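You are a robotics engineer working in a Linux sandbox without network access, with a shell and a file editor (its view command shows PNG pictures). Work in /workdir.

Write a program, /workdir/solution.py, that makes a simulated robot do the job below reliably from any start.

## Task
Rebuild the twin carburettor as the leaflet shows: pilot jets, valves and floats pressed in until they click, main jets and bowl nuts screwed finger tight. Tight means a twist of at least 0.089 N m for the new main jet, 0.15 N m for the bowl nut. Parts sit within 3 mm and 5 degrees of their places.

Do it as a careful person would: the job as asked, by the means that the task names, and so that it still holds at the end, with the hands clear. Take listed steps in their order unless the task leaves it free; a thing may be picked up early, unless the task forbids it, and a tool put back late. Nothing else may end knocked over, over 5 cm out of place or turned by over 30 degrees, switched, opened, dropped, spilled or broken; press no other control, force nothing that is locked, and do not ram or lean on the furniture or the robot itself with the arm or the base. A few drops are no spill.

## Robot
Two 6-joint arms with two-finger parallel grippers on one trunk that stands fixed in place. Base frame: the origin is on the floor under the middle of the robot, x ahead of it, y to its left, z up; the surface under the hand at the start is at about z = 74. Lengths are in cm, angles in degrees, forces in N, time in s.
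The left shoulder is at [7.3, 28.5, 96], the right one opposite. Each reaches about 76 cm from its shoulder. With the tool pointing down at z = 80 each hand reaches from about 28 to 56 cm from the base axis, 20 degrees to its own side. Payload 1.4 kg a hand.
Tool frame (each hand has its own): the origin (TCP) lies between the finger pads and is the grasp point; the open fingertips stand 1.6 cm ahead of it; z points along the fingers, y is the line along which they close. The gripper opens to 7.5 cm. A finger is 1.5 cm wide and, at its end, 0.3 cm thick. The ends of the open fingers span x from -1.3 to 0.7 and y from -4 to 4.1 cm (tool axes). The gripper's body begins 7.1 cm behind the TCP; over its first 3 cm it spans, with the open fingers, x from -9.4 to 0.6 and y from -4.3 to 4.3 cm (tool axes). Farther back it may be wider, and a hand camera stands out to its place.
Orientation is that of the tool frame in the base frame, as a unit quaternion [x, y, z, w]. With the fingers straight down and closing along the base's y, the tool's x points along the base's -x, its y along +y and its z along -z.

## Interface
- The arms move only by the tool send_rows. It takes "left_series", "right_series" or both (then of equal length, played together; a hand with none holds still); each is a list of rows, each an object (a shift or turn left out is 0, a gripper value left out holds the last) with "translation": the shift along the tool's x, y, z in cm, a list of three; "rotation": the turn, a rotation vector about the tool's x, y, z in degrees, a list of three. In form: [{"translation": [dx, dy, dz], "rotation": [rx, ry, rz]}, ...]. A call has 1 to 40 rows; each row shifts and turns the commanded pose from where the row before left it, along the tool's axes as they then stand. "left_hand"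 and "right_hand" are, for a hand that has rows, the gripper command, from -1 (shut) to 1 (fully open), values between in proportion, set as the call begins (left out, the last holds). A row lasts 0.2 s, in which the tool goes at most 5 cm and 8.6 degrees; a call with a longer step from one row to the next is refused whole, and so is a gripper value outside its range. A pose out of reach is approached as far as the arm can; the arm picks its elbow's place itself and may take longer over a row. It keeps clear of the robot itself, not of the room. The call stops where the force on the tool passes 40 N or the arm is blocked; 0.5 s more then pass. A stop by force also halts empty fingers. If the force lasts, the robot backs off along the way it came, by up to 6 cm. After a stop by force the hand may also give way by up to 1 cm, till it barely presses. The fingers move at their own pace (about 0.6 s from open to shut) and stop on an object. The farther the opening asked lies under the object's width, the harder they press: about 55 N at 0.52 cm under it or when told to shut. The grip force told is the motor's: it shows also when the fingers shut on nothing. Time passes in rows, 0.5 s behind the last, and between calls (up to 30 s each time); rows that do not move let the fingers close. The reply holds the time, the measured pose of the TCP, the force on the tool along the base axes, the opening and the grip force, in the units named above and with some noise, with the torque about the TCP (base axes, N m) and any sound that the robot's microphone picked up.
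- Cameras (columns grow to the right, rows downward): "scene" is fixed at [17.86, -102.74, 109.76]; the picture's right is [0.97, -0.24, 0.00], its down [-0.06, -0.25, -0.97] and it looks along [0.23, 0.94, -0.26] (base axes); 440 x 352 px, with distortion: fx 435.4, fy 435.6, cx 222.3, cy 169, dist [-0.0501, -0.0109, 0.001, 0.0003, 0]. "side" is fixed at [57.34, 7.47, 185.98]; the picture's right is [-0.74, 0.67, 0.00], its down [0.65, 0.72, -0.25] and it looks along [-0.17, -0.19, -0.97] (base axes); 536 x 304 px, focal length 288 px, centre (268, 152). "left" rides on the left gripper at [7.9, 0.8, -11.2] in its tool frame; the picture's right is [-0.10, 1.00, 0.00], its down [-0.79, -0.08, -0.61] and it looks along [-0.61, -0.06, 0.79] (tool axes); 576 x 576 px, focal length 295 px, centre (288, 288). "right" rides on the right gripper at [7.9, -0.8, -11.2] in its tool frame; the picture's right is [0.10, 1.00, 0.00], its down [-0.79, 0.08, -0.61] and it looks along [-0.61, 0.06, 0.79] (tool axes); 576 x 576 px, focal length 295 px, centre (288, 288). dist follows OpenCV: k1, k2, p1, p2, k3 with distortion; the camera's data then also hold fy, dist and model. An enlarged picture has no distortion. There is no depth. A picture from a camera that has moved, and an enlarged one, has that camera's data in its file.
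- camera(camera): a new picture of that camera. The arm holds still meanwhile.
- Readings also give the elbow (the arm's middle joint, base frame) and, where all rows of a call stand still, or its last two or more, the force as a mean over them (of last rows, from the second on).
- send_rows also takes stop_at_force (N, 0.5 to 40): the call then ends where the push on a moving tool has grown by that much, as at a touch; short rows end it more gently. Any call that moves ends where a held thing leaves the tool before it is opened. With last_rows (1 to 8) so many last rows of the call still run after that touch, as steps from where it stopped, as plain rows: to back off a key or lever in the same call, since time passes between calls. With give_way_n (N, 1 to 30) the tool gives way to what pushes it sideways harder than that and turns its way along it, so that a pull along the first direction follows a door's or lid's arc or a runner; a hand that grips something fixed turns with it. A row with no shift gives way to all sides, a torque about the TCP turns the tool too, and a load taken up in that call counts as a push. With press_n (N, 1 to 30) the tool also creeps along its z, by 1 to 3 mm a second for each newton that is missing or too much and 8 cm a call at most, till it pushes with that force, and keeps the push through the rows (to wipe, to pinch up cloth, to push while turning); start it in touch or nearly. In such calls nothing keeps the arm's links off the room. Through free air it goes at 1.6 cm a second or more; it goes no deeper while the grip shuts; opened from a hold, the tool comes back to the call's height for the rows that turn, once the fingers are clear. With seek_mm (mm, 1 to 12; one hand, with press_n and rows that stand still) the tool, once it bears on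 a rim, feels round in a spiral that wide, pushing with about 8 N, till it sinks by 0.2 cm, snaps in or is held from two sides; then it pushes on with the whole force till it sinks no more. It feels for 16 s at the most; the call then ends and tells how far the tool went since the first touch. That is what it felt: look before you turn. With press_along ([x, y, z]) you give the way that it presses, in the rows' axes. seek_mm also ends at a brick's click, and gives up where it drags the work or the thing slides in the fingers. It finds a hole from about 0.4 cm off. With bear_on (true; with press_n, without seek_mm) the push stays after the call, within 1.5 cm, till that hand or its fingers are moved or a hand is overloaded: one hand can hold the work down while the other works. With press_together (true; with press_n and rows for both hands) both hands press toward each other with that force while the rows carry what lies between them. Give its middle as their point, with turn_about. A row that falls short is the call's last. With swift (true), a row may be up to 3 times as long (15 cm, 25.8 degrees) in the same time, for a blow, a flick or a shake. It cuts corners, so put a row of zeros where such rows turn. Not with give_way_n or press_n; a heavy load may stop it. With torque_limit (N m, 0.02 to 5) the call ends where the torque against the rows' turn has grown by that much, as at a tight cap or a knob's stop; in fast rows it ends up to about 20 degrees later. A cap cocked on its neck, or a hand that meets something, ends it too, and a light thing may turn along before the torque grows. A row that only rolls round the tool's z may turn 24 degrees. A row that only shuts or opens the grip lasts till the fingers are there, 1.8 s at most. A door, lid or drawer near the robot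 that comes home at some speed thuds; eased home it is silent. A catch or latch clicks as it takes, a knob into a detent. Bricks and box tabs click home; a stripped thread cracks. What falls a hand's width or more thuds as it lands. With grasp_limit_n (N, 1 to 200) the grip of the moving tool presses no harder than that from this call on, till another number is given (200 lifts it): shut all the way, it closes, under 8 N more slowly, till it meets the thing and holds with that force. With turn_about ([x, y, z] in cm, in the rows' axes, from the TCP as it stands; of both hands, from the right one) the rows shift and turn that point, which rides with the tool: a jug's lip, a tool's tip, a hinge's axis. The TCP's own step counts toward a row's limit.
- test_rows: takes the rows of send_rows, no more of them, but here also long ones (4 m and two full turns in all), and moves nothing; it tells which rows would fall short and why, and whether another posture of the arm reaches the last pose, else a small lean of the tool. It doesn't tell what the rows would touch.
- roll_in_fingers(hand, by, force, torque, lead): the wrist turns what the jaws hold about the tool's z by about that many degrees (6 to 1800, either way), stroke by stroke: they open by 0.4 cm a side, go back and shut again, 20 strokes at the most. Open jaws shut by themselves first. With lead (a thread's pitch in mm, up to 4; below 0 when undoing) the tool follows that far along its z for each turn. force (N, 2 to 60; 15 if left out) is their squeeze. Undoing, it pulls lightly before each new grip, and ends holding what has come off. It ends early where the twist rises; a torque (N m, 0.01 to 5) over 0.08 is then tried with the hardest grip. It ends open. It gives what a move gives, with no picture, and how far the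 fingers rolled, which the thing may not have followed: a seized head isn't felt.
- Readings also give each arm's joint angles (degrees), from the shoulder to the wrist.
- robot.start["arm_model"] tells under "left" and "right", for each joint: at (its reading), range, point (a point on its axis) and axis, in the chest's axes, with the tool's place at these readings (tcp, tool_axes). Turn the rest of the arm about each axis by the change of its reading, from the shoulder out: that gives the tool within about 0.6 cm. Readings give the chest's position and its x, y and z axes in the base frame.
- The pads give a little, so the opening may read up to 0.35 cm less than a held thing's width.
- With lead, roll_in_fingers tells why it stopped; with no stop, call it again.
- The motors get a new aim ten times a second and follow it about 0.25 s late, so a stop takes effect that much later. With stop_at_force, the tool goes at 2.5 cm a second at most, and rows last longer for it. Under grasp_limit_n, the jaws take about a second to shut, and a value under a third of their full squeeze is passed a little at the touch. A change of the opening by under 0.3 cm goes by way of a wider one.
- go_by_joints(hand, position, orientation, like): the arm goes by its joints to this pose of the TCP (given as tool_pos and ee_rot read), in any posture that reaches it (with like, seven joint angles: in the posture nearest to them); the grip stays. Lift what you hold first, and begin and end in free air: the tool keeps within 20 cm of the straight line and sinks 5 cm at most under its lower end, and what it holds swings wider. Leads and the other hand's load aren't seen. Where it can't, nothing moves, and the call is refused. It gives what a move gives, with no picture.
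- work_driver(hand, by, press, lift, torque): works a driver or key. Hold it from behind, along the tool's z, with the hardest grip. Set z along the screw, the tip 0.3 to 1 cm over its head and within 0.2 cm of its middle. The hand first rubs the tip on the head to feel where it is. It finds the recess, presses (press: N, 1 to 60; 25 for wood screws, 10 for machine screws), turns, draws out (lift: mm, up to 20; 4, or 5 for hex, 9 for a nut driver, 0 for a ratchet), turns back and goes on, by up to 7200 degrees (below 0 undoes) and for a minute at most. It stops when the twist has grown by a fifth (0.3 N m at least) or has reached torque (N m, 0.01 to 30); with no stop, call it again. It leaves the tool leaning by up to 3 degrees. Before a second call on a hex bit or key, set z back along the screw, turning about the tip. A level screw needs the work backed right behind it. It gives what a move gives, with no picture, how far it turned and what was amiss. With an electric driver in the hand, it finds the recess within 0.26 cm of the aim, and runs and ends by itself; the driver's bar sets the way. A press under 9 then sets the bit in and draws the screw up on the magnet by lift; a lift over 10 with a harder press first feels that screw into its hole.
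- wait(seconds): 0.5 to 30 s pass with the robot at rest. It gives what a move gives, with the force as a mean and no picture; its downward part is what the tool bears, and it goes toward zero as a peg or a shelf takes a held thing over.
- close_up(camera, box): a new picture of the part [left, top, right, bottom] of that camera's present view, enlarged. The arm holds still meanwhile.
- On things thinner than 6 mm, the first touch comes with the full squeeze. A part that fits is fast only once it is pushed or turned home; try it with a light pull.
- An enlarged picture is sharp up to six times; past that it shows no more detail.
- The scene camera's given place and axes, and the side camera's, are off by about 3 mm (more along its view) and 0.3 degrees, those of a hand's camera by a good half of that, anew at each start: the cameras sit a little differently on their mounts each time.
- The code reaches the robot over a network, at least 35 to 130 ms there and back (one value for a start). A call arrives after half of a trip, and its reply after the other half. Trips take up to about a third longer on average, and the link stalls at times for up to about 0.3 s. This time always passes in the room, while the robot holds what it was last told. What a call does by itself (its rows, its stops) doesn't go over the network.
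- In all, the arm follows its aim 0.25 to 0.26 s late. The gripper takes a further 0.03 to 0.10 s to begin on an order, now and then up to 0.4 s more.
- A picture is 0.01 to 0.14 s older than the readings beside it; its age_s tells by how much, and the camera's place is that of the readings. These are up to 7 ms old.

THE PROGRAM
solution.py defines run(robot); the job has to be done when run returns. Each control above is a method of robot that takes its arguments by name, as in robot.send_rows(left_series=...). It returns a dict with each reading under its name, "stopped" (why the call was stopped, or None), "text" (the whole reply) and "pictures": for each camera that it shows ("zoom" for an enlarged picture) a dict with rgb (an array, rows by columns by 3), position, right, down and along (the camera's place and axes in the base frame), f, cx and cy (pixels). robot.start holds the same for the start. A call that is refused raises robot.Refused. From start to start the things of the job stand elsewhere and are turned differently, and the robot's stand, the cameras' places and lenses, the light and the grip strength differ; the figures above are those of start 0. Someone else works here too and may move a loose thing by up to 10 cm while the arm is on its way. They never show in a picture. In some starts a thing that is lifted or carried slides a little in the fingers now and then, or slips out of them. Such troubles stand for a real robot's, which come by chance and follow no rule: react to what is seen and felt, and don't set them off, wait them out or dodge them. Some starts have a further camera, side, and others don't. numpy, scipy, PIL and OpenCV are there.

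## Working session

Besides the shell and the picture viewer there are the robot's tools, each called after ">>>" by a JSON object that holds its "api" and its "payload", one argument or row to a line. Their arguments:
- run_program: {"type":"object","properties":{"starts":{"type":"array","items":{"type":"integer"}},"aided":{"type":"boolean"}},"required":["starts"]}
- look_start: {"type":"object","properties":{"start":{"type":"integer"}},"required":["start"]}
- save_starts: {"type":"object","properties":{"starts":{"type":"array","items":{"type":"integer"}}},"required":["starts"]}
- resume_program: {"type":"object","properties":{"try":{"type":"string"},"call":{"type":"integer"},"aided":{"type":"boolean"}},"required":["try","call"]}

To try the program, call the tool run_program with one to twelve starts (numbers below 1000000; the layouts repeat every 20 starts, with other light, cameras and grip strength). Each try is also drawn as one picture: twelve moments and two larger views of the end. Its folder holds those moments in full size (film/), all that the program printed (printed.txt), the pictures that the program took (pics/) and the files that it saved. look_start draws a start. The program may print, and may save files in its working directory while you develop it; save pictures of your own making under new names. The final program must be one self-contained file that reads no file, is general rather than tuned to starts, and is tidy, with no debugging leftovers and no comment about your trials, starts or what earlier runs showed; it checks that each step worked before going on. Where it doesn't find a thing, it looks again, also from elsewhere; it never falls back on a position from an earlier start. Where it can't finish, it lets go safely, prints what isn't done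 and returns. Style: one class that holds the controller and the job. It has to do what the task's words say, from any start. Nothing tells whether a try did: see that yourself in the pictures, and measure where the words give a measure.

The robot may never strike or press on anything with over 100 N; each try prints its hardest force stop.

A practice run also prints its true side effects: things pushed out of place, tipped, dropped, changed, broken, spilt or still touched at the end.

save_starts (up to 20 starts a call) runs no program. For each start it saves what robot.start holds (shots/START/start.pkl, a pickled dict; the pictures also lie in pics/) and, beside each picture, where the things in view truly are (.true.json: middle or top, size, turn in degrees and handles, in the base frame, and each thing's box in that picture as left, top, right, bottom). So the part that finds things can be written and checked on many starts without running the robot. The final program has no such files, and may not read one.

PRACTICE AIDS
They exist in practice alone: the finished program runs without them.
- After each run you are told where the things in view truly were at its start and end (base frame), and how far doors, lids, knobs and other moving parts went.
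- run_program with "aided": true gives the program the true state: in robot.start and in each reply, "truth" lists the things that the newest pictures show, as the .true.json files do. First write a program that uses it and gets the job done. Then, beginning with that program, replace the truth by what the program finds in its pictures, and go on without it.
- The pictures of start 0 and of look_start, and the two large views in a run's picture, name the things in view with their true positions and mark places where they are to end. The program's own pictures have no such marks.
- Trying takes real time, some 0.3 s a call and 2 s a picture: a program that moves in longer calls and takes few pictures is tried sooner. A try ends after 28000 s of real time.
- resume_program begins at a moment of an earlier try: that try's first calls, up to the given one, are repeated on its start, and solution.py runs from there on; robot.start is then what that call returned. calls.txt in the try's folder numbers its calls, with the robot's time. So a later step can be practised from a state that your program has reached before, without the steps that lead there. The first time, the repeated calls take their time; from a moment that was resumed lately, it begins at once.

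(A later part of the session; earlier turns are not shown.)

```bash
cd /workdir && cat src/a_geometry.py src/b_shapes.py src/c_vision.py
```

```text
"""Rebuilds the twin carburettor in the leaflet's order.

Lengths are in cm. Poses are 4 x 4 matrices. Angles are in degrees, except joint vectors (radians).
"""
import functools
import itertools
import math
from types import SimpleNamespace as Record

import cv2
import numpy as np
from scipy.spatial.transform import Rotation

HANDS = ("left", "right")
BENCH = 74.0
UP = np.array([0.0, 0.0, 1.0])


# ---------------------------------------------------------------- poses

def shift(x=0.0, y=0.0, z=0.0):
    pose = np.eye(4)
    pose[:3, 3] = x, y, z
    return pose


def turn(axis, degrees):
    i, j = {"x": (1, 2), "y": (2, 0), "z": (0, 1)}[axis]
    c, s = math.cos(math.radians(degrees)), math.sin(math.radians(degrees))
    pose = np.eye(4)
    pose[i, i], pose[i, j], pose[j, i], pose[j, j] = c, -s, s, c
    return pose


def inverse(pose):
    back = np.eye(4)
    back[:3, :3] = pose[:3, :3].T
    back[:3, 3] = -pose[:3, 3] @ pose[:3, :3]
    return back


def apply(pose, points):
    return np.asarray(points, float) @ pose[:3, :3].T + pose[:3, 3]


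def length(vectors):
    return np.sqrt(np.sum(np.square(vectors), axis=-1))


def unit(vectors):
    return vectors / (length(vectors)[..., None] + 1e-12)


def wrap(degrees, period=360.0):
    return (degrees + period / 2) % period - period / 2


def heading(vector):
    return math.degrees(math.atan2(vector[1], vector[0]))


def angle(a, b):
    return math.degrees(math.acos(min(1.0, max(-1.0, float(unit(a) @ unit(b))))))


def nudged(pose, step):
    """The pose shifted by step[:3] and turned by the rotation vector step[3:], in its own axes."""
    change = shift(*step[:3])
    change[:3, :3] = cv2.Rodrigues(np.radians(np.asarray(step[3:], float)))[0]
    return pose @ change


def offset(origin, pose):
    """The step with which nudged() leads from origin to pose."""
    change = inverse(origin) @ pose
    return np.r_[change[:3, 3], Rotation.from_matrix(change[:3, :3]).as_rotvec(degrees=True)]


def blend(start, end, count):
    step = offset(start, end)
    return [nudged(start, step * (i + 1) / count) for i in range(count)]


def aimed(pose, axis):
    """The pose turned the shortest way so that its z lies along axis."""
    local = unit(axis @ pose[:3, :3])
    return nudged(pose, np.r_[0, 0, 0, unit(np.cross(UP, local)) * angle(UP, local)])


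# ---------------------------------------------------------------- arms

ARM_BASE = {"left": np.array([6.0, 30.0, 96.0]), "right": np.array([6.0, -30.0, 96.0])}
LINKS = [((0, 0, 0), "z"), ((2, 0, 0), "y"), ((0, 0, 26.4), "y"), ((24.5, 0, 6), "y"), ((7.4, 0, 0), "z"),
         ((0, 0, 0), "x")]
FLANGE = shift(16.635, 0, -4.4) @ turn("y", 90)
JOINT_RANGE = np.radians([[-148, 148], [-88, 118], [-72, 85], [-88, 88], [-88, 88], [-118, 118]])
JOINT_PLAY = np.array([-0.105, 0.02, 0, 0.15, 0.15, 0])


def joint_frames(hand, joints):
    pose, frames = shift(*ARM_BASE[hand]), []
    for (link, axis), value in zip(LINKS, np.degrees(joints)):
        step = turn(axis, value)
        step[:3, 3] = link
        pose = pose @ step
        frames.append(pose)
    return frames


def forward(hand, joints):
    return joint_frames(hand, joints)[-1] @ FLANGE


def backward(hand, tool):
    """Joint angles for a tool pose; beyond reach the elbow's angle lies outside its range."""
    wrist = tool @ inverse(FLANGE)
    x, y, z = wrist[:3, 3] - ARM_BASE[hand]
    swing = math.atan2(y, x)
    axes = turn("z", -math.degrees(swing)) @ wrist
    slope = math.atan2(-axes[2, 0], axes[0, 0])
    out, up = math.hypot(x, y) - 2 - 7.4 * math.cos(slope), z + 7.4 * math.sin(slope)
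    upper, lower = 26.4, math.hypot(24.5, 6)
    bend = math.acos(min(1.0, max(-1.0, (out ** 2 + up ** 2 - upper ** 2 - lower ** 2) / (2 * upper * lower))))
    shoulder = math.atan2(out, up) - math.atan2(lower * math.sin(bend), upper + lower * math.cos(bend))
    elbow = bend - math.atan2(24.5, 6)
    return np.array([swing, shoulder, elbow, slope - shoulder - elbow, math.asin(min(1.0, max(-1.0, axes[1, 0]))),
                     math.atan2(-axes[1, 2], axes[1, 1])])


def joint_margin(joints):
    return math.degrees(min((joints - JOINT_RANGE[:, 0]).min(), (JOINT_RANGE[:, 1] - joints).min()))


def weight_torques(joints):
    """Torques (N m) of the arm's own weight about the shoulder, the elbow and the first two wrist joints."""
    shoulder, forearm, slope = np.cumsum(joints[1:4])
    wrist = (1.05 + 0.69 * math.cos(joints[4])) * math.cos(slope)
    elbow = wrist + 4.95 * math.cos(forearm) + 1.21 * math.sin(forearm)
    return np.array([0, elbow + 8.5 * math.sin(shoulder), elbow, wrist,
                     -0.69 * math.sin(joints[4]) * math.sin(slope), 0])


def joint_errors(trim, joints, swing):
    """True minus read joint angles: each joint's own offset, and its play taken up by weight or by the last swing."""
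    return np.radians(trim[:6] + JOINT_PLAY * np.r_[swing, np.tanh(weight_torques(joints)[1:] / 0.15)])


def stand_error(hand, trim):
    return nudged(shift(*ARM_BASE[hand]), trim[6:12]) @ shift(*-ARM_BASE[hand])


def true_tool(hand, trim, joints, swing):
    return stand_error(hand, trim) @ forward(hand, joints + joint_errors(trim, joints, swing))


def read_joints(hand, trim, tool, swing=0.0):
    """The joint readings at which the tool truly has this pose."""
    joints = backward(hand, inverse(stand_error(hand, trim)) @ tool)
    return joints - joint_errors(trim, joints, swing)


def pointing(yaw, pitch):
    """Fingers down with the camera behind them, then raised forward by pitch and turned by yaw."""
    return turn("z", yaw) @ turn("y", 180 - pitch)


# ---------------------------------------------------------------- pictures

def camera_pose(picture):
    pose = shift(*picture["position"])
    axes = np.column_stack([picture["right"], picture["down"], picture["along"]])
    pose[:3, :3] = Rotation.from_matrix(axes).as_matrix()
    return pose


def project(view, points):
    local = (np.asarray(points, float) - view.pose[:3, 3]) @ view.pose[:3, :3]
    return view.centre + view.f * local[..., :2] / np.maximum(local[..., 2:], 0.5)


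def cast(view, pixels, height):
    """Where the rays through these pixels meet the level plane at that height."""
    flat = (np.asarray(pixels, float) - view.centre) / view.f
    rays = flat @ view.pose[:3, :2].T + view.pose[:3, 2]
    return view.pose[:3, 3] + rays * (height - view.pose[2, 3]) / np.minimum(rays[..., 2:], -1e-3)


def from_above(view, image, height, corner, size, cell):
    """The image redrawn on a level grid at that height; columns run along x and rows along y."""
    lens = np.array([[view.f, 0, view.centre[0]], [0, view.f, view.centre[1]], [0, 0, 1]])
    grid = np.array([[cell, 0, corner[0]], [0, cell, corner[1]], [0, 0, height], [0, 0, 1]])
    return cv2.warpPerspective(image, lens @ inverse(view.pose)[:3] @ grid, size,
                               flags=cv2.INTER_LINEAR | cv2.WARP_INVERSE_MAP)
from a_geometry import *


# ---------------------------------------------------------------- shapes

def circle(radius, z, count=32):
    angles = np.arange(count) * 2 * np.pi / count
    return np.column_stack([radius * np.cos(angles), radius * np.sin(angles), np.full(count, z)])


def hexagon(flats, z):
    return circle(flats / math.sqrt(3), z, 6)


def rounded(half_x, half_y, radius, z):
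    corners = np.array([[1, 1, 0], [-1, 1, 0], [-1, -1, 0], [1, -1, 0]]) * [half_x - radius, half_y - radius, 0]
    if radius == 0:
        return corners + [0, 0, z]
    arc = circle(radius, z, 24)
    return np.vstack([corner + arc[np.arange(6 * i, 6 * i + 7) % 24] for i, corner in enumerate(corners)])


def loft(rings, at=np.eye(4), seen=True, solid=True):
    """A skin over a stack of level rings, outside upward and then down any bore."""
    return Record(rings=np.array(rings, float), at=at, seen=seen, solid=solid)


def lathe(profile, at=np.eye(4), **kind):
    return loft([circle(radius, z) for radius, z in profile], at, **kind)


def block(xs, ys, zs, at=np.eye(4), radius=0, **kind):
    rings = [rounded((xs[1] - xs[0]) / 2, (ys[1] - ys[0]) / 2, radius, z) for z in zs]
    return loft(rings, at @ shift(sum(xs) / 2, sum(ys) / 2), **kind)


def loft_edges(piece):
    """Each edge's two ends and the normals of the two faces that meet in it."""
    rings, after = piece.rings, np.roll(piece.rings, -1, axis=1)
    faces = unit(np.cross(after[1:] - rings[:-1], rings[1:] - after[:-1]))
    cap = np.broadcast_to(UP, faces[:1].shape)
    bore = rings[-1, 0, 2] < rings[-2, 0, 2]
    inward = unit(np.cross(UP, after[-1:] - rings[-1:]))
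    capped = np.concatenate([-cap, faces, inward if bore else cap])
    around = np.stack([rings, after, capped[:-1], capped[1:]], axis=2)
    upward = np.stack([rings[:-1], rings[1:], np.roll(faces, 1, axis=1), faces], axis=2)
    edges = np.concatenate([around, upward]).reshape(-1, 4, 3) @ piece.at[:3, :3].T
    edges[:, :2] += piece.at[:3, 3]
    return edges


def loft_solids(piece):
    """Convex solids, each as 26 planes (normal, -distance), that fill the loft's rising stretches."""
    sides, solids = circle(1, 0, 24), []
    for low, high in zip(piece.rings[:-1], piece.rings[1:]):
        rise = high[0, 2] - low[0, 2]
        if rise > 0.1:
            near, far = (low @ sides.T).max(0), (high @ sides.T).max(0)
            lean = (far - near) / rise
            walls = np.column_stack([sides[:, :2], -lean, lean * low[0, 2] - near]) / np.hypot(1, lean)[:, None]
            planes = np.vstack([walls, [0, 0, -1, low[0, 2]], [0, 0, 1, -high[0, 2]]])
            solids.append((planes @ inverse(piece.at), apply(piece.at, np.vstack([low, high]))))
    return solids


def shape_from(edges, solids, spacing):
    """Edge samples for matching pictures, and convex solids for hiding and for clearance."""
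    spans = length(edges[:, 1] - edges[:, 0])
    sharp = np.sum(edges[:, 2] * edges[:, 3], axis=1) < 0.9
    marks = np.arange(spacing / 2, spans.sum(), spacing)
    owner = np.searchsorted(np.cumsum(spans), marks)
    tangents = unit(edges[owner, 1] - edges[owner, 0])
    points = edges[owner, 1] - tangents * (np.cumsum(spans)[owner] - marks)[:, None]
    middles = np.array([(corners.min(0) + corners.max(0)) / 2 for _, corners in solids])
    return Record(points=points, tangents=tangents, faces=edges[owner, 2:], sharp=sharp[owner], spacing=spacing,
                  planes=np.array([planes for planes, _ in solids], np.float32), middles=middles,
                  radii=np.array([length(corners - m).max() for (_, corners), m in zip(solids, middles)]),
                  hulls=[corners for _, corners in solids], corners=np.unique(np.round(edges[:, 0], 3), axis=0))


def make_shape(pieces, spacing):
    edges = np.concatenate([loft_edges(piece) for piece in pieces if piece.seen])
    return shape_from(edges, [solid for piece in pieces if piece.solid for solid in loft_solids(piece)], spacing)


def thinned(points, cell):
    return points[np.unique(np.round(points / cell), axis=0, return_index=True)[1]]


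def hidden(shape, pose, eye, points, margin=-0.03):
    """Which of the points the shape, grown by margin, hides from the eye."""
    back = inverse(pose)
    eye, points = apply(back, eye), apply(back, points)
    rays, to_middles = unit(points - eye), shape.middles - eye
    ray, solid = np.nonzero(np.sum(to_middles ** 2, axis=1) - (rays @ to_middles.T) ** 2
                            < (shape.radii + margin) ** 2)
    at_eye = (shape.planes @ np.r_[eye, 1].astype(np.float32) - np.float32(margin))[solid]
    rate = (shape.planes[solid, :, :3] @ (points - eye).astype(np.float32)[ray, :, None])[..., 0] + np.float32(1e-9)
    crossing = -at_eye / rate
    enter, leave = np.where(rate < 0, crossing, 0).max(1), np.where(rate > 0, crossing, 1).min(1)
    return np.bincount(ray[enter < leave], minlength=len(points)) > 0


def clearance(shape, pose, points, limit=2.0):
    """The least distance from the points to the shape, at most limit; negative inside."""
    points = apply(inverse(pose), points)
    gaps = np.sum(points ** 2, axis=1)[:, None] + np.sum(shape.middles ** 2, axis=1) - 2 * points @ shape.middles.T
    point, solid = np.nonzero(gaps < (shape.radii + limit) ** 2)
    if len(point) == 0:
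        return limit
    extended = np.column_stack([points, np.ones(len(points))]).astype(np.float32)
    return min(limit, float((shape.planes[solid] @ extended[point, :, None]).max(1).min()))
from b_shapes import *


# ---------------------------------------------------------------- matching shapes to pictures

def outline(shape, pose, view, screens=(), most=500):
    """The shape's edge samples that the view can see: points (own axes), pixels, image normals, length (cm)."""
    eye = view.pose[:3, 3]
    facing = np.einsum("nfi,ni->nf", shape.faces, apply(inverse(pose), eye) - shape.points) > 0
    index = np.nonzero(np.where(shape.sharp, facing.any(1), facing[:, 0] != facing[:, 1]))[0]
    pixels = project(view, apply(pose, shape.points[index]))
    index = index[((pixels > 4) & (pixels < np.array(view.rgb.shape[1::-1]) - 5)).all(1)]
    stride = max(1, math.ceil(len(index) / most))
    index = index[::stride]
    for screen in [(shape, pose, -0.03), *screens]:
        index = index[~hidden(screen[0], screen[1], eye, apply(pose, shape.points[index]), screen[2])]
    points = shape.points[index]
    pixels = project(view, apply(pose, points))
    along = unit(project(view, apply(pose, points + 0.01 * shape.tangents[index])) - pixels)
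    return Record(points=points, pixels=pixels, normals=along[:, ::-1] * [1, -1],
                  length=len(index) * stride * shape.spacing)


def smoothed(view, level):
    """The picture with evened-out contrast, halved in size level times."""
    if level not in view.cache:
        view.cache[level] = cv2.pyrDown(smoothed(view, level - 1)) if level else cv2.GaussianBlur(
            np.log(np.arange(256, dtype=np.float32) + 40)[view.rgb], (0, 0), 0.8)
    return view.cache[level]


def edges_across(view, seen, reach):
    """Offsets (pixels) and strengths (0 to 1) of the picture's edges along each normal of an outline."""
    level = min(3, max(0, math.ceil(math.log2(reach / 8))))
    scale, count = 2 ** level, math.ceil(reach / 2 ** level) + 2
    steps = np.arange(-count, count + 1)
    spots = (seen.pixels / scale)[:, None] + steps[:, None] * seen.normals[:, None]
    along = (seen.normals[:, ::-1] * [1, -1])[:, None]
    lines = [cv2.remap(smoothed(view, level), (spots + k * along).astype(np.float32), None, cv2.INTER_LINEAR,
                       borderMode=cv2.BORDER_REPLICATE) for k in (-1.5, 0, 1.5)]
    profile = sum(lines) / 3
    slope, sideways = length(profile[:, 2:] - profile[:, :-2]) / 2, length(lines[2] - lines[0])[:, 2:-2] / 3
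    before, middle, after = slope[:, :-2], slope[:, 1:-1], slope[:, 2:]
    peak = (middle > before) & (middle >= after) & (sideways < 0.6 * middle)
    fine = 0.5 * (after - before) / np.maximum(2 * middle - before - after, 1e-6)
    return (steps[2:-2] + np.where(peak, fine, 0)) * scale, peak * middle ** 2 / (middle ** 2 + 0.025 ** 2)


def fit(shape, pose, views, spread, reaches, screens=(), prior=None, slack=0.0):
    """Moves the pose until the shape's edges lie on the pictures' edges.

    spread: how far (cm, degrees, own axes) it may be from prior. reaches: how far (cm) to look, round by round.
    slack: how far (cm) each view's own aim may be off. Gives the pose, the share of the outline that lies on
    edges, the outline's length and the pose's uncertainty.
    """
    prior = pose if prior is None else prior
    stiffness = 1 / np.square(np.r_[spread, np.full(2 * len(views), slack)] + 1e-4)
    aims = np.zeros(2 * len(views))
    result = Record(pose=pose, share=0.0, length=0.0, sigma=np.array(spread, float))
    for reach in reaches:
        terms = []
        for i, view in enumerate(views):
            seen = outline(shape, pose, view, [*screens, *view.screens])
            if len(seen.points) < 8:
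                continue
            to_camera = inverse(view.pose) @ pose
            local = apply(to_camera, seen.points)
            zoom = view.f / np.median(local[:, 2])
            pull = np.column_stack([seen.normals, -np.sum(seen.normals * local[:, :2], axis=1) / local[:, 2]])
            pull = (pull * view.f / local[:, 2:]) @ to_camera[:3, :3]
            rates = np.zeros((len(pull), len(stiffness)))
            rates[:, :3], rates[:, 3:6] = pull, np.radians(np.cross(seen.points, pull))
            rates[:, 6 + 2 * i:8 + 2 * i] = seen.normals * zoom
            seen.pixels += aims[2 * i:2 * i + 2] * zoom
            width = max(2.5, reach * zoom)
            terms.append((rates, *edges_across(view, seen, width), width, seen.length))
        if not terms:
            return result
        state, step = np.r_[offset(prior, pose), aims], np.zeros(len(stiffness))
        for narrow in (0.6, 0.5, 0.4, 0.3, 0.3):
            matrix, vector, on_edges = np.diag(stiffness), -stiffness * state, 0.0
            for rates, offsets, strengths, width, span in terms:
                sigma = max(1.0, narrow * width)
                weights = strengths * np.exp(-0.5 * ((offsets - (rates @ step)[:, None]) / sigma) ** 2)
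                best = np.arange(len(weights)), weights.argmax(1)
                weighted = rates.T * weights[best] * min(1.0, 60 / len(rates)) / sigma ** 2
                matrix, vector = matrix + weighted @ rates, vector + weighted @ offsets[best]
                on_edges += span * weights[best].mean()
            step = np.linalg.solve(matrix, vector)
        pose, aims = nudged(pose, step[:6]), aims + step[6:]
        total = sum(term[4] for term in terms)
        result = Record(pose=pose, share=on_edges / total, length=total / len(terms),
                        sigma=np.sqrt(np.diag(np.linalg.inv(matrix)))[:6])
    return result


def edge_directions(view, level):
    """Per pixel the edge's direction as a complex number of doubled angle, fading where there is none."""
    if ("directions", level) not in view.cache:
        image = smoothed(view, level)
        across, down = (cv2.Sobel(image, cv2.CV_32F, *order, scale=1 / 8) for order in ((1, 0), (0, 1)))
        xx, yy, xy = ((a * b) @ np.ones(3, np.float32) for a, b in ((across, across), (down, down), (across, down)))
        field = np.dstack([xx - yy, 2 * xy]) / (xx + yy + np.float32(0.04 ** 2))[..., None]
        view.cache["directions", level] = field.view(np.complex64)[..., 0]
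    return view.cache["directions", level]


def sweep(shape, poses, view, radius, cell, screens=()):
    """Slides each pose across the view by up to radius (cm), in steps of about cell (cm), at its own height.

    Gives (agreement of the edges' directions, best pose, outline's length) for each, the best first.
    """
    found = []
    for pose in poses:
        seen = outline(shape, pose, view, screens, most=160)
        if len(seen.points) < 8:
            continue
        zoom = view.f / apply(inverse(view.pose), pose[:3, 3])[2]
        level = min(3, max(0, round(math.log2(cell * zoom))))
        scale = 2 ** level
        count = min(60, math.ceil(radius * zoom / scale))
        if ("windows", level, count) not in view.cache:
            padded = np.pad(edge_directions(view, level), count + 1)
            view.cache["windows", level, count] = np.lib.stride_tricks.sliding_window_view(padded, (2 * count + 1,) * 2)
        columns, rows = np.round(seen.pixels / scale).astype(int).T + 1
        wanted = ((seen.normals @ [1, -1j]) ** 2).astype(np.complex64)
        scores = np.tensordot(wanted, view.cache["windows", level, count][rows, columns], 1).real / len(rows)
        row, column = np.unravel_index(scores.argmax(), scores.shape)
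        middle = apply(pose, seen.points.mean(0))
        moved = cast(view, project(view, middle) + scale * np.array([column - count, row - count]), middle[2])
        found.append((float(scores[row, column]), shift(*(moved - middle)) @ pose, seen.length))
    return sorted(found, key=lambda item: -item[0])
```

```bash
cd /workdir && cat src/d_things.py src/e_calibration.py src/g_planning.py
```

```text
from c_vision import *


# ---------------------------------------------------------------- the things of the job

RIM = 10.8
CHAMBERS = (shift(-5.5, 0, RIM), shift(5.5, 0, RIM))
SIDES = (-1, 1)


def frame_pieces(low, high, at=np.eye(4)):
    """The rounded frame that a chamber's wall and a gasket have in common."""
    pieces = [loft([rounded(3.3, 4.2, 0.91, low), rounded(3.3, 4.2, 0.91, high), rounded(2.6, 3.5, 0.53, high),
                    rounded(2.6, 3.5, 0.53, low)], at, solid=False)]
    for half in (at, at @ turn("z", 180)):
        pieces += [block((2.6, 3.3), (-3.5, 3.5), (low, high), half, seen=False),
                   block((-2.6, 2.6), (3.5, 4.2), (low, high), half, seen=False)]
    return pieces


def ear_pieces(height):
    return [lathe([(0.65, 0), (0.65, height), (0.31, height), (0.31, 0)], shift(0, 4.65 * side)) for side in SIDES]


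def chamber_pieces(at):
    pieces = frame_pieces(-0.8, 0, at) + [
        lathe([(0.635, -0.8), (0.635, 1.55), (0.585, 1.6), (0.505, 1.6), (0.395, 1.5)], at),
        lathe([(0.525, -0.8), (0.525, 0.6), (0.375, 0.6), (0.255, 0.5)], at @ shift(0, -1.8)),
        lathe([(0.685, -0.8), (0.685, 0), (0.525, 0), (0.415, -0.1)], at @ shift(0, 1.7)),
        block((-3.2, 3.2), (-4.1, 4.1), (-1.2, -0.8), at, 0.9, seen=False)]
    for side in SIDES:
        dowel, fork = at @ shift(0, 4.65 * side), at @ shift(0.95 * side, 3)
        pieces += [lathe([(0.65, -0.78), (0.65, -0.05), (0.6, 0), (0.25, 0), (0.25, 0.945), (0.1, 1.1)], dowel),
                   block((-0.2, 0.2), (-0.375, 0.375), (-0.8, 0.98), fork),
                   block((-0.2, 0.2), (-0.375, -0.335), (0.98, 1.5), fork),
                   block((-0.2, 0.2), (0.335, 0.375), (0.98, 1.5), fork)]
    return pieces


def body_pieces():
    pieces = [block((-11.2, 11.2), (-7, 5.4), (0, 1.2)), block((-9, 9), (-4.5, 3), (4.5, 8), seen=False)]
    for side in SIDES:
        pieces += [lathe([(4.5, 1.2), (4.5, 2.5), (3, 4.2), (3.2, 9.6)], shift(5.5 * side), seen=False),
                   lathe([(2.5, -5.3), (3, 5.4)], shift(5.5 * side, 0, 6.5) @ turn("x", -90), seen=False)]
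    return pieces


def float_pieces():
    rings = [rounded(0.66 - inset, 2.38 - inset, 0.51 - inset, z)
             for inset, z in ((0.175, 0), (0, 0.175), (0, 2.195), (0.175, 2.37))]
    return [loft(rings, shift(1.695 * side, -0.26)) for side in SIDES] + [
        block((-1.19, 1.19), (1.22, 2.07), (1.85, 2.07)), block((-0.6, 0.6), (2.07, 3.21), (1.87, 2.07)),
        lathe([(0.12, -1.18), (0.12, 1.18)], shift(0, 3, 1.98) @ turn("y", 90))]


def bowl_pieces():
    return ear_pieces(0.4) + [
        loft([rounded(3.3, 4.2, 0.91, 0), rounded(3.3, 4.2, 0.91, 0.4), rounded(2.8, 3.7, 0.65, 0.4),
              rounded(2.8, 3.7, 0.65, 2.85), rounded(2.6, 3.5, 0.5, 3.1)]),
        lathe([(1.31, 3.1), (1.31, 3.5), (1.02, 3.5), (0.93, 3.41)]),
        block((-0.08, 0.08), (1.3, 3.05), (3.1, 3.3)), block((-0.08, 0.08), (-3.05, -1.3), (3.1, 3.3))]


def tray_pieces():
    return [block((-10, 10), (-12, 12), (0, 0.8)), block((-9, 9), (-11.2, -8.4), (0.8, 3.4)),
            lathe([(0.55, 0.8), (0.55, 2.1), (0.45, 2.2)], shift(5, -3.8)),
            *(block((0.8, 9.2), (y - 0.4, y + 0.4), (0.8, 1.8)) for y in (3.1, 8.5)),
            *(lathe([(radius, 3.39), (radius, 3.4)], shift(x, -9.8))
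              for x, radius in ((-6.6, 0.41), (2.2, 0.27), (6.6, 0.42)))]


def finger_pieces(opening):
    levels = ((-6.2, -9.4, 0.7, 0.3, 2.4), (-5.1, -9.4, 0.7, 0.25, 2.4), (-3.5, -5.5, 0.7, 0.18, 1.45),
              (-2, -3.85, 0.7, 0.2, 0.94), (-0.42, -2.22, 0.7, 0.02, 0.51), (1.4, -0.45, 0.7, -0.01, 0.19),
              (1.6, -0.1, 0.55, 0.03, 0.19))
    return [loft([rounded((front - back) / 2, (outer - inner) / 2, 0, z)
                  + [(front + back) / 2, side * (opening + inner + outer) / 2, 0]
                  for z, back, front, inner, outer in levels]) for side in SIDES]


def hand_shape(opening):
    reach = max(4.4, opening / 2 + 2.5)
    shape = make_shape(finger_pieces(opening) + [
        block((-9.4, 0.7), (-reach, reach), (-8.3, -6.2)), lathe([(3, -20), (3, -8.3)], shift(-4.4)),
        block((-1.5, 8.5), (-1, 1), (-13, -12)), block((8.3, 10.5), (-2, 2), (-13.8, -11.4))], 0.3)
    tip = shape.points[:, 2] > -1
    shape.cloud = np.vstack([shape.corners[shape.corners[:, 2] > -7], thinned(shape.points[tip], 0.4),
                             thinned(shape.points[~tip], 2.2)])
    return shape


def fingertips(opening):
    shape = make_shape(finger_pieces(opening), 0.04)
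    tip = shape.points[:, 2] > -0.3
    shape.points, shape.tangents, shape.faces = shape.points[tip], shape.tangents[tip], shape.faces[tip]
    shape.sharp = np.zeros(tip.sum(), bool)
    return shape


def make_kind(name, pieces, spacing, **traits):
    shape = make_shape(pieces, spacing)
    low, high = shape.corners.min(0), shape.corners.max(0)
    return Record(name=name, shape=shape, middle=(low + high) / 2, height=high[2], size=length(high - low),
                  cloud=thinned(np.vstack([shape.corners, shape.points]), 3 * spacing), **traits)


# A part's origin is at its foot. seat: its place in a chamber. period: the turn after which it looks the same.
# holds: where the pads may take it, with the turn of the hand and the width there. entry: how far over its seat it
# first meets the chamber. lying: the height of its foot and its lean when it lies on its side.
TUBE = make_kind("emulsion tube", [lathe([
    (0.26, 0), (0.375, 0.12), (0.375, 2.35), (0.55, 2.35), (0.55, 2.49), (0.52, 2.52), (0.55, 2.55), (0.55, 3.17),
    (0.52, 3.2), (0.37, 3.2), (0.27, 3.11)])], 0.04,
    seat=shift(0, 0, -0.75), period=0, holds=[((0, 0, 2.75), 0, 1.1)], entry=2.35, lying=(0.37, 85.6))
PILOT = make_kind("pilot jet", [lathe([
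    (0.14, 0), (0.236, 0.1), (0.236, 1.29), (0.38, 1.29), (0.42, 1.33), (0.42, 2.16), (0.38, 2.2), (0.075, 2.2),
    (0.075, 2.19)]), lathe([(0.26, 0.89), (0.26, 1.05)])], 0.04,
    seat=shift(0, -1.8, -0.69), period=0, holds=[((0, 0, 1.75), 0, 0.84)], entry=1.29, lying=(0.42, 90))
VALVE = make_kind("float valve", [lathe([
    (0.27, 0), (0.4, 0.13), (0.4, 0.78), (0.46, 0.78), (0.5, 0.82), (0.5, 1.54), (0.46, 1.58), (0.16, 1.58),
    (0.16, 1.68), (0.1, 1.74)]), lathe([(0.415, 0.36), (0.415, 0.56)])], 0.04,
    seat=shift(0, 1.7, -0.78), period=0, holds=[((0, 0, 1.25), 0, 1.0)], entry=0.78, lying=(0.5, 90))
MAIN = make_kind("main jet", [
    lathe([(0.17, 0), (0.25, 0.08), (0.25, 0.6)]), lathe([(0.08, 1.49), (0.08, 1.5)]),
    loft([hexagon(0.78, 0.6), hexagon(0.9, 0.66), hexagon(0.9, 1.44), hexagon(0.78, 1.5)])], 0.04,
    seat=shift(0, 0, 1.85), period=60, holds=[((0, 0, 1.07), 0, 0.9)], entry=0.6, lying=(0.45, 90))
FLOAT = make_kind("float", float_pieces(), 0.1,
                  seat=shift(0, 0, -0.75), period=360, holds=[((0, 0.5, 1.5), 90 * side, 4.7) for side in SIDES],
                  entry=0.5, lying=None)
GASKET = make_kind("gasket", frame_pieces(0, 0.2) + ear_pieces(0.2), 0.1,
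                   seat=shift(), period=180, entry=1.1, lying=None,
                   holds=[((1.75 * side, -3.85, 0.15), yaw, 0.7) for side in SIDES for yaw in (0, 180)])
BOWL = make_kind("bowl", bowl_pieces(), 0.12,
                 seat=shift(0, 0, 0.2), period=180, holds=[((0, 0, 1.8), 90, 5.6)], entry=0.9, lying=None)
NUT = make_kind("bowl nut", [
    lathe([(0.85, 0), (0.9, 0.05), (0.9, 2.77), (1.25, 2.77), (1.25, 2.89), (1.21, 2.93)]),
    lathe([(0.74, 0), (0.74, 0.01)]), loft([hexagon(1.7, 2.93), hexagon(1.7, 3.86), hexagon(1.58, 3.93)])], 0.06,
    seat=shift(0, 0, 0.93), period=60, holds=[((0, 0, 3.42), 0, 1.7)], entry=2.77, lying=(0.89, 82.7))
LEAFLET_ORDER = (TUBE, PILOT, VALVE, MAIN, FLOAT, GASKET, BOWL, NUT)

CHAMBER_PIECES = [piece for at in CHAMBERS for piece in chamber_pieces(at)]
CHAMBER_PAIR = make_shape(CHAMBER_PIECES, 0.08)
CARB = make_kind("carburettor", CHAMBER_PIECES + body_pieces(), 0.1)
TRAY = make_kind("parts board", tray_pieces(), 0.3)
STAND = make_kind("robot's stand", [block((-12, 16), (-50, 50), (83, 89))], 0.5)
from d_things import *


# ---------------------------------------------------------------- calibration

TRIM_SPREAD = np.array([1.5, 1, 1, 3, 3, 4, 0.3, 0.3, 0.3, 0.3, 0.3, 0.01, 0.15, 0.15, 0.15])


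def true_camera(view, trim, mount):
    """trim: the errors of the six joints, of the arm's stand (six) and of the camera's aim (three)."""
    return true_tool(view.hand, trim, view.joints, view.swing) @ nudged(mount, np.r_[0, 0, 0, trim[12:]])


def covered(view, shape, pose, margin=0.0):
    """A mask of the pixels that the shape's solids cover, grown by about margin (cm)."""
    mask = np.zeros(view.rgb.shape[:2], np.uint8)
    for corners in shape.hulls:
        depth = apply(inverse(view.pose) @ pose, corners)[:, 2]
        if depth.min() > 1:
            hull = cv2.convexHull(np.round(project(view, apply(pose, corners))).astype(np.int32))
            cv2.fillConvexPoly(mask, hull, 1)
            cv2.polylines(mask, [hull], True, 1, 1 + int(2 * margin * view.f / depth.mean()))
    return mask > 0


def bench_features(view):
    """Spots of the bench's pattern: their rays in the camera's axes, their rough places and their descriptions."""
    cell, count = 0.14, 600
    corner = view.pose[:2, 3] - cell * count / 2
    free = from_above(view, np.uint8(~covered(view, *view.screens[0][:2], 0.5)), BENCH, corner, (count, count), cell)
    free[:, :max(0, int((18 - corner[0]) / cell))] = 0
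    left, top, width, height = cv2.boundingRect(free)
    if min(width, height) < 40:
        return None
    corner, free = corner + cell * np.array([left, top]), free[top:top + height, left:left + width]
    grey = cv2.GaussianBlur(cv2.cvtColor(view.rgb, cv2.COLOR_RGB2GRAY), (0, 0), 1.0)
    grey = from_above(view, grey, BENCH, corner, (width, height), cell)
    spots, marks = cv2.SIFT_create(500, contrastThreshold=0.008).detectAndCompute(grey, cv2.erode(free, np.ones((9, 9))))
    if len(spots) < 10:
        return None
    places = np.array([[*(corner + cell * (np.array(spot.pt) - 0.25)), BENCH] for spot in spots])
    return Record(rays=unit(apply(inverse(view.pose), places)), places=places, marks=unit(marks).astype(np.float32))


def bench_matches(views):
    """Rows of two views' numbers and their two rays to the same spot of the bench."""
    features, rows = [(i, found) for i, found in enumerate(map(bench_features, views)) if found], []
    for (i, a), (j, b) in itertools.combinations(features, 2):
        likeness = a.marks @ b.marks.T
        partner, (second, first) = likeness.argmax(1), np.partition(likeness, -2, axis=1)[:, -2:].T
        good = np.nonzero((1 - first < 0.6 * (1 - second)) & (length(a.places - b.places[partner]) < 12))[0]
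        if len(good) >= 8:
            agree = cv2.estimateAffine2D(a.places[good, :2], b.places[partner[good], :2], ransacReprojThreshold=0.4)[1]
            good = good[agree.ravel() > 0]
        if len(good) >= 8:
            rows += [[i, j, *a.rays[k], *b.rays[partner[k]]] for k in good[::1 + len(good) // 40]]
    return np.array(rows).reshape(-1, 8)


def bench_gaps(cameras, matches):
    """How far apart (cm at 30 cm range) each match's two rays meet the bench."""
    places, ranges = [], 0
    for number, rays in ((matches[:, 0], matches[:, 2:5]), (matches[:, 1], matches[:, 5:8])):
        poses = cameras[number.astype(int)]
        rays = (poses[:, :3, :3] @ rays[..., None])[..., 0]
        reach = (BENCH - poses[:, 2, 3:]) / rays[:, 2:]
        places.append(poses[:, :2, 3] + rays[:, :2] * reach)
        ranges += reach
    return (places[0] - places[1]) * 60 / ranges


def solve_trims(views, matches, mounts):
    """The arms' errors that make the views agree about the bench, and the median gap that is left."""
    def gaps(values):
        trims = dict(zip(HANDS, values.reshape(2, -1)))
        return bench_gaps(np.array([true_camera(view, trims[view.hand], mounts[view.hand]) for view in views]), matches)

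    stiffness = 1 / np.tile(TRIM_SPREAD, 2) ** 2
    values = np.zeros(len(stiffness))
    for _ in range(3):
        now, step = gaps(values), np.zeros(len(values))
        rates = np.array([(gaps(values + 0.01 * axis) - now).ravel() / 0.01 for axis in np.eye(len(values))])
        for _ in range(6):
            left = length(now + (step @ rates).reshape(-1, 2))
            typical = np.median(left)
            weighted = rates * np.repeat(1 / (typical ** 2 + left ** 2 / 2), 2) * min(1.0, 300 / len(left))
            step = -np.linalg.solve(weighted @ rates.T + np.diag(stiffness), weighted @ now.ravel() + stiffness * values)
        values = values + step
    return dict(zip(HANDS, values.reshape(2, -1))), typical
from e_calibration import *


# ---------------------------------------------------------------- planning

PAD = np.array([0.2, 0.0, 1.28])
PITCHES = range(-180, 180, 10)


def middle_of(thing):
    return apply(thing.pose, thing.kind.middle)


def surroundings(things, point, radius):
    """The solids and surface points of the things within radius of the point, as one shape in the base frame."""
    planes = np.concatenate([thing.kind.shape.planes @ inverse(thing.pose) for thing in things])
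    middles = np.concatenate([apply(thing.pose, thing.kind.shape.middles) for thing in things])
    radii = np.concatenate([thing.kind.shape.radii for thing in things])
    cloud = np.concatenate([apply(thing.pose, thing.kind.cloud) for thing in things])
    near = length(middles - point) < radius + radii
    return Record(planes=planes[near].astype(np.float32), middles=middles[near], radii=radii[near],
                  cloud=cloud[length(cloud - point) < radius])


def room(scene, tool, opening):
    """The least distance between the hand and the scene, bench included."""
    hand = hand_shape(round(opening, 1))
    points = apply(tool, hand.cloud)
    lowest = points[:, 2].min()
    return min(lowest - BENCH, clearance(scene, np.eye(4), points),
               clearance(hand, tool, scene.cloud[scene.cloud[:, 2] > lowest - 1.5], 1.5))


def raised(pose, height):
    return shift(0, 0, height) @ pose


def within_reach(hand, tool):
    """The joint angles for this pose, held a little inside their ranges."""
    return np.clip(backward(hand, tool), JOINT_RANGE[:, 0] + 0.1, JOINT_RANGE[:, 1] - 0.1)


def strain(arm, tool, lift):
    """How awkward it is for the arm to stand at this pose and lift (cm) over it; infinite out of reach."""
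    if length(tool[:3, 3] - ARM_BASE[arm.hand]) > 72:
        return math.inf
    margin = math.inf
    for pose in (raised(tool, lift), tool):
        joints = read_joints(arm.hand, arm.trim, pose)
        margin = min(margin, joint_margin(joints), (math.degrees(joints[2]) + 72) / 2.5)
        if margin < 2:
            return math.inf
    return 8 / min(margin, 16) + 2 * max(0.0, abs(joints[4]) - 0.7)


def hold_pose(hold, yaw, pitch):
    """The tool in the part's axes."""
    return turn("z", yaw) @ shift(*hold[0]) @ pointing(hold[1], pitch) @ shift(*-PAD)


def make_station(arms, things, kind, pose, lift, spare):
    """A place where a part is taken or left, with the ways each hand reaches it, by hand, hold and pitch.

    spare: how much wider than the part the fingers have to open there.
    """
    ways, level = {}, abs(pose[2, 2]) > 0.7
    for number, hold in enumerate(kind.holds):
        for yaw, pitch in itertools.product(range(0, 360, (kind.period or 15) if level else 180), PITCHES):
            if level and math.cos(math.radians(pitch)) * pose[2, 2] < 0.2:
                continue
            tool = pose @ hold_pose(hold, yaw, pitch)
            lean = math.degrees(math.atan2(-tool[2, 0], -tool[2, 2]))
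            for arm in arms if -45 < lean < 75 else ():
                cost = strain(arm, tool, lift) + ((lean - 3) / 22) ** 2
                if cost < math.inf:
                    ways.setdefault((arm.hand, number, pitch), []).append(Record(tool=tool, cost=cost, room=None))
    return Record(kind=kind, pose=pose, lift=lift, spare=spare, ways=ways,
                  scene=surroundings(things, pose[:3, 3], 22))


def best_way(station, key):
    """The cheapest of a station's ways for one grip, once the room around the hand is counted in."""
    point, _, width = station.kind.holds[key[1]]
    while True:
        way = min(station.ways[key], key=lambda way: way.cost)
        if way.room is not None:
            return way
        way.room = room(station.scene, way.tool, width + station.spare)
        if way.room > -0.1:
            way.room = min(way.room, room(station.scene, raised(way.tool, station.lift), width + station.spare))
        eye = apply(raised(way.tool, station.lift), [7.9, 0, -11.2])
        blind = hidden(station.scene, np.eye(4), eye, apply(station.pose, [point]))[0]
        way.cost += 0.8 / (way.room + 0.15) + 3 * blind if way.room > -0.1 else math.inf


def best_carry(start, end):
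    """The cheapest grip with which one hand takes a part at one station and leaves it at the other."""
    def bound(key):
        return sum(min(way.cost for way in station.ways[key]) for station in (start, end))

    best = Record(cost=math.inf)
    for key in sorted(sorted(start.ways.keys() & end.ways.keys()), key=bound):
        if bound(key) < best.cost:
            take, leave = best_way(start, key), best_way(end, key)
            if take.cost + leave.cost < best.cost:
                best = Record(cost=take.cost + leave.cost, hand=key[0], width=start.kind.holds[key[1]][2],
                              start=start, end=end, take=take, leave=leave)
    return best


def route(arm, goal, things, opening):
    """Tool poses that lead to the goal, as low as the things on the way allow."""
    start = arm.tool
    scene = surroundings(things, (start[:3, 3] + goal[:3, 3]) / 2, length(start[:3, 3] - goal[:3, 3]) / 2 + 25)
    best = -math.inf, None
    for height in (0, 84, 89, 93, 97, 101, 105):
        knots = [within_reach(arm.hand, raised(end, height - end[2, 3])) for end in (start, goal) if end[2, 3] < height]
        knots = [backward(arm.hand, start), *knots, backward(arm.hand, goal)]
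        poses = [forward(arm.hand, joints) for a, b in zip(knots, knots[1:])
                 for joints in np.linspace(a, b, 2 + int(np.max(np.degrees(abs(b - a)) / [4, 5, 5, 7, 7, 8])))[1:]]
        worst = 0.0
        for pose in poses[:-1]:
            gap = room(scene, pose, opening)
            if arm.held:
                load = apply(pose @ arm.held.grip, arm.held.kind.cloud[::3])
                gap = min(gap, clearance(scene, np.eye(4), load), load[:, 2].min() - BENCH)
            worst = min(worst, gap - min(1.4, *(0.3 * length(pose[:3, 3] - end[:3, 3]) for end in (start, goal))))
            if worst <= best[0]:
                break
        else:
            best = worst, poses
        if worst == 0:
            break
    return best[1]
```

```bash
cd /workdir && cat src/h_control.py src/i_handling.py
```

```text
from g_planning import *


# ---------------------------------------------------------------- the robot and the job

# Poses of the left tool as x, y, z, yaw and pitch; the right one mirrors them.
PARKED = (22, 45, 100, 43, 5)
OUTLOOKS = ((26, 42, 100, 0, 0), (38, 44, 103, 10, 22), (41, 38, 100, -75, 20), (40, 26, 101, 75, 25),
            (40, 17, 104, -10, 27), (42, 5, 102, -75, 25), (27, 12, 100, 0, 0), (33, 14, 97, -110, 0))


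class Setback(Exception):
    """A step did not work out."""


class Rebuilder:
    """Drives the two arms and does the job."""

    def __init__(self, robot):
        self.robot, self.reading = robot, robot.start
        self.arms = {hand: Record(hand=hand, trim=np.zeros(len(TRIM_SPREAD)), swing=0.0, joints=None, held=None)
                     for hand in HANDS}
        self.sounds = ""
        self.note(robot.start)
        for arm in self.arms.values():
            arm.mount = arm.given_mount = inverse(arm.read) @ camera_pose(robot.start["pictures"][arm.hand])

    # ------------------------------------------------------------ moving

    def note(self, reading):
        self.reading = reading
        for hand, arm in self.arms.items():
            arm.read = shift(*reading[hand + "_tool_pos"])
            arm.read[:3, :3] = Rotation.from_quat(reading[hand + "_ee_rot"]).as_matrix()
            joints = backward(hand, arm.read)
            if arm.joints is not None:
                arm.swing = float(np.clip(arm.swing + math.degrees(joints[0] - arm.joints[0]) / 0.105, -1, 1))
            arm.joints, arm.opening = joints, reading[hand + "_opening"]
            arm.tool = true_tool(hand, arm.trim, joints, arm.swing)
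            arm.force = np.array(reading.get(hand + "_mean force", reading[hand + "_contact_force"]))

    def send(self, arm, poses, opening=None, pace=4.0, rest=0, **options):
        """Leads the tool through these true poses, by at most pace (cm) a row, and then rests for some rows."""
        steps, last = [], arm.read
        for pose in poses:
            aim = forward(arm.hand, read_joints(arm.hand, arm.trim, pose, arm.swing))
            whole = offset(last, aim)
            for between in blend(last, aim, max(1, math.ceil(max(length(whole[:3]) / pace, length(whole[3:]) / 8.4)))):
                steps.append(offset(last, between))
                last = between
        rows = [{"translation": step[:3].tolist(), "rotation": step[3:].tolist()}
                for step in steps + [np.zeros(6)] * rest]
        if opening is not None:
            options[arm.hand + "_hand"] = min(1.0, opening / 3.75 - 1)
        for first in range(0, len(rows), 40):
            self.note(self.robot.send_rows(**{arm.hand + "_series": rows[first:first + 40]}, **options))
            if self.reading["stopped"]:
                return False
        return True

    def swing_to(self, arm, pose, **options):
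        start, end = backward(arm.hand, arm.tool), backward(arm.hand, pose)
        count = 1 + int(np.degrees(abs(end - start).max()) / 5)
        return self.send(arm, [forward(arm.hand, joints) for joints in np.linspace(start, end, count + 1)[1:]], **options)

    # ------------------------------------------------------------ seeing

    def picture(self, arm, box):
        taken = self.robot.close_up(camera=arm.hand, box=box)["pictures"]["zoom"]
        view = Record(hand=arm.hand, rgb=np.asarray(taken["rgb"], np.uint8), f=taken["f"], cache={}, swing=arm.swing,
                      centre=np.array([taken["cx"], taken["cy"]]) - 0.5, opening=arm.opening,
                      joints=backward(arm.hand, camera_pose(taken) @ inverse(arm.given_mount)))
        return self.placed(view)

    def placed(self, view):
        """Gives the view the camera's true pose, as far as it is known, and the hand as a screen before it."""
        arm = self.arms[view.hand]
        view.tool = true_tool(arm.hand, arm.trim, view.joints, view.swing)
        view.pose = true_camera(view, arm.trim, arm.mount)
        view.screens = [(hand_shape(round(view.opening, 1)), view.tool, 0.05)]
        return view

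    def look(self, arm, point, width):
        """An enlarged picture about width (cm) across around the point, or None where that is out of sight."""
        lens = self.robot.start["pictures"][arm.hand]
        local, size = apply(inverse(arm.tool @ arm.mount), point), len(lens["rgb"])
        middle = size / 2 + lens["f"] * local[:2] / max(local[2], 1.0)
        if middle.min() < 0 or middle.max() > size:
            return None
        side = int(np.clip(width * lens["f"] * length(local) / local[2] ** 2, size / 6, size))
        left, top = (int(value) for value in np.clip(middle - side / 2, 0, size - side))
        return self.picture(arm, [left, top, left + side, top + side])

    def find_mounts(self, views):
        """Shifts each camera on its hand until the open fingertips are seen where they are."""
        for arm in self.arms.values():
            shifts, tips = [], fingertips(arm.opening)
            own = [self.placed(view) for view in views if view.hand == arm.hand]
            for pair in zip(own[0:10:2], own[1:10:2]):
                pair = [Record(**{**vars(view), "pose": inverse(view.tool) @ view.pose, "screens": [], "cache": {}})
                        for view in pair]
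                shifts.append(fit(tips, np.eye(4), pair, [0.2] * 3 + [0] * 3, (0.5, 0.4, 0.3, 0.2, 0.1, 0.05)).pose[:3, 3])
            arm.mount = shift(*-np.median(shifts, axis=0)) @ arm.mount

    def survey(self):
        """Pictures of the whole bench from both hands; they also tell the arms' true joint offsets."""
        views = []
        for arm in self.arms.values():
            self.swing_to(arm, self.outlook(arm, *PARKED), opening=7.5)
        for arm in self.arms.values():
            for outlook in OUTLOOKS:
                self.swing_to(arm, self.outlook(arm, *outlook), rest=3)
                views += [self.picture(arm, [left, 0, left + 300, 300]) for left in (0, 276)]
            self.swing_to(arm, self.outlook(arm, *PARKED))
        self.find_mounts(views)
        matches = bench_matches(views)
        if len(matches) < 60:
            raise Setback("the bench shows too little pattern to calibrate the arms")
        trims, self.gap = solve_trims(views, matches, {hand: arm.mount for hand, arm in self.arms.items()})
        for hand, arm in self.arms.items():
            arm.trim = trims[hand]
        self.find_mounts(views)
        self.note(self.reading)
        return [self.placed(view) for view in views]

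    @staticmethod
    def outlook(arm, x, y, z, yaw, pitch):
        side = 1 if arm.hand == "left" else -1
        return shift(x, side * y, z) @ pointing(side * yaw, pitch)
    # ------------------------------------------------------------ handling

    def others(self, *apart):
        return [thing for thing in self.things if not any(thing is one for one in apart)]

    def travel(self, arm, goal, opening=None):
        widest = max(arm.opening, opening or 0)
        if not self.send(arm, route(arm, goal, self.others(arm.held), widest), opening, rest=2):
            raise Setback(f"the {arm.hand} arm was stopped on its way")

    def settle(self, arm, goal, tolerance=0.05, tries=5, depth=0.15):
        """Small moves until the tool stands within tolerance (cm) of the goal sideways and within depth in height."""
        for attempt in range(tries + 1):
            error = apply(goal, PAD) - apply(arm.tool, PAD)
            if length(error[:2]) < tolerance and abs(error[2]) < depth or attempt == tries:
                return error
            self.send(arm, [nudged(arm.tool, offset(arm.tool, goal) * (0.8 if attempt else 1))], pace=0.6)

    def set_fingers(self, arm, opening, force=200):
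        self.send(arm, [], opening, rest=1, grasp_limit_n=force)

    def screens_near(self, point, *apart):
        return [(surroundings(self.others(*apart), point, 14), np.eye(4), -0.03)]

    def locate(self, arm, part, radius):
        """Finds a resting part within radius of where it is thought to be."""
        kind, middle = part.kind, middle_of(part)
        view = self.look(arm, middle, kind.size + 2 * radius)
        screens = self.screens_near(middle, part)
        start = sweep(kind.shape, [part.pose], view, radius, 0.05, screens + view.screens) if view else None
        if not start:
            return False
        found = fit(kind.shape, start[0][1], [view], [0.3, 0.3, 0.1, 0.5, 0.5, 4 if kind.period else 0],
                    (0.2, 0.1, 0.05, 0.03), screens)
        self.show("locate", view, kind.shape, part.pose, found)
        if found.share < 0.45:
            return False
        part.pose = found.pose
        return True

    def locate_carb(self, arm, chamber, width=11, *apart):
        """Measures the carburettor's pose from its chambers' edges."""
        middle = (self.carb.pose @ CHAMBERS[chamber])[:3, 3]
        view = self.look(arm, middle, width)
        screens = self.screens_near(middle, self.carb, arm.held, *apart)
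        if arm.held:
            screens.append((arm.held.kind.shape, arm.tool @ arm.held.grip, 0.05))
        start = sweep(CHAMBER_PAIR, [self.carb.pose], view, 0.8, 0.06, screens + view.screens)
        found = fit(CHAMBER_PAIR, start[0][1], [view], [0.3, 0.3, 0.15, 0.3, 0.3, 0.5], (0.15, 0.08, 0.04), screens)
        self.show("carb", view, CHAMBER_PAIR, self.carb.pose, found)
        if found.share < 0.4:
            raise Setback("the carburettor is not where it was")
        change = found.pose @ inverse(self.carb.pose)
        for thing in self.things:
            if thing is self.carb or thing.chamber is not None:
                thing.pose = change @ thing.pose

    def locate_held(self, arm):
        part = arm.held
        view = self.look(arm, apply(arm.tool @ part.grip, part.kind.middle), part.kind.size + 0.8)
        pose = view.tool @ part.grip
        start = sweep(part.kind.shape, [pose], view, 0.4, 0.04, view.screens)
        found = fit(part.kind.shape, start[0][1], [view], [0.15, 0.15, 0.12, 2, 2, 2 if part.kind.period else 0],
                    (0.15, 0.08, 0.04, 0.02), prior=pose)
        self.show("held", view, part.kind.shape, pose, found)
        if found.share < 0.4:
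            raise Setback(f"the {part.kind.name} is not in the hand")
        part.grip = inverse(view.tool) @ found.pose

    def pick(self, part, carry):
        arm, hold = self.arms[carry.hand], inverse(part.pose) @ carry.take.tool
        opening = min(7.5, carry.width + carry.start.spare + float(np.clip(carry.take.room - 0.2, 0, 0.6)))
        self.travel(arm, raised(carry.take.tool, carry.start.lift), opening)
        if not self.locate(arm, part, 1.5):
            raise Setback(f"the {part.kind.name} is not where it was")
        self.settle(arm, raised(part.pose @ hold, carry.start.lift - 0.7), 0.15, depth=0.5)
        self.settle(arm, raised(part.pose @ hold, 0.2), 0.15, depth=0.3)
        if not self.locate(arm, part, 0.6):
            raise Setback(f"the {part.kind.name} is not where it was")
        self.trace("pick", self.settle(arm, part.pose @ hold, 0.06, depth=0.08))
        part.grip = inverse(arm.tool) @ part.pose
        part.grip[1, 3] = inverse(hold)[1, 3]
        self.set_fingers(arm, 0, 30)
        self.trace("shut", arm.opening, self.reading[arm.hand + "_gripper_force"])
        arm.held = part
        self.send(arm, [raised(arm.tool, carry.start.lift)], pace=0.8)

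    def tool_for(self, arm, pose):
        """The tool pose that brings the held part to this pose, or to the nearest one that looks the same."""
        kind, now = arm.held.kind, arm.tool @ arm.held.grip
        twist = heading((inverse(pose) @ aimed(now, pose[:3, 2]))[:3, 0])
        if kind.period >= 180:
            twist -= wrap(twist, kind.period)
        return pose @ turn("z", twist) @ inverse(arm.held.grip)

    def seat_of(self, kind, chamber):
        return self.carb.pose @ CHAMBERS[chamber] @ kind.seat

    def plan(self, part, chamber):
        kind, arms, things = part.kind, self.arms.values(), self.others(part)
        start = make_station(arms, things, kind, part.pose, kind.height - kind.holds[0][0][2] + 2, 0.8)
        end = make_station(arms, things, kind, self.seat_of(kind, chamber), kind.entry + 1.2, 0.2)
        return best_carry(start, end)

    def use(self, hand):
        """Parks the other arm."""
        for arm in self.arms.values():
            parked = self.outlook(arm, *PARKED)
            if arm.hand != hand and length(arm.tool[:3, 3] - parked[:3, 3]) > 6:
                self.travel(arm, parked)
        return self.arms.get(hand)
```

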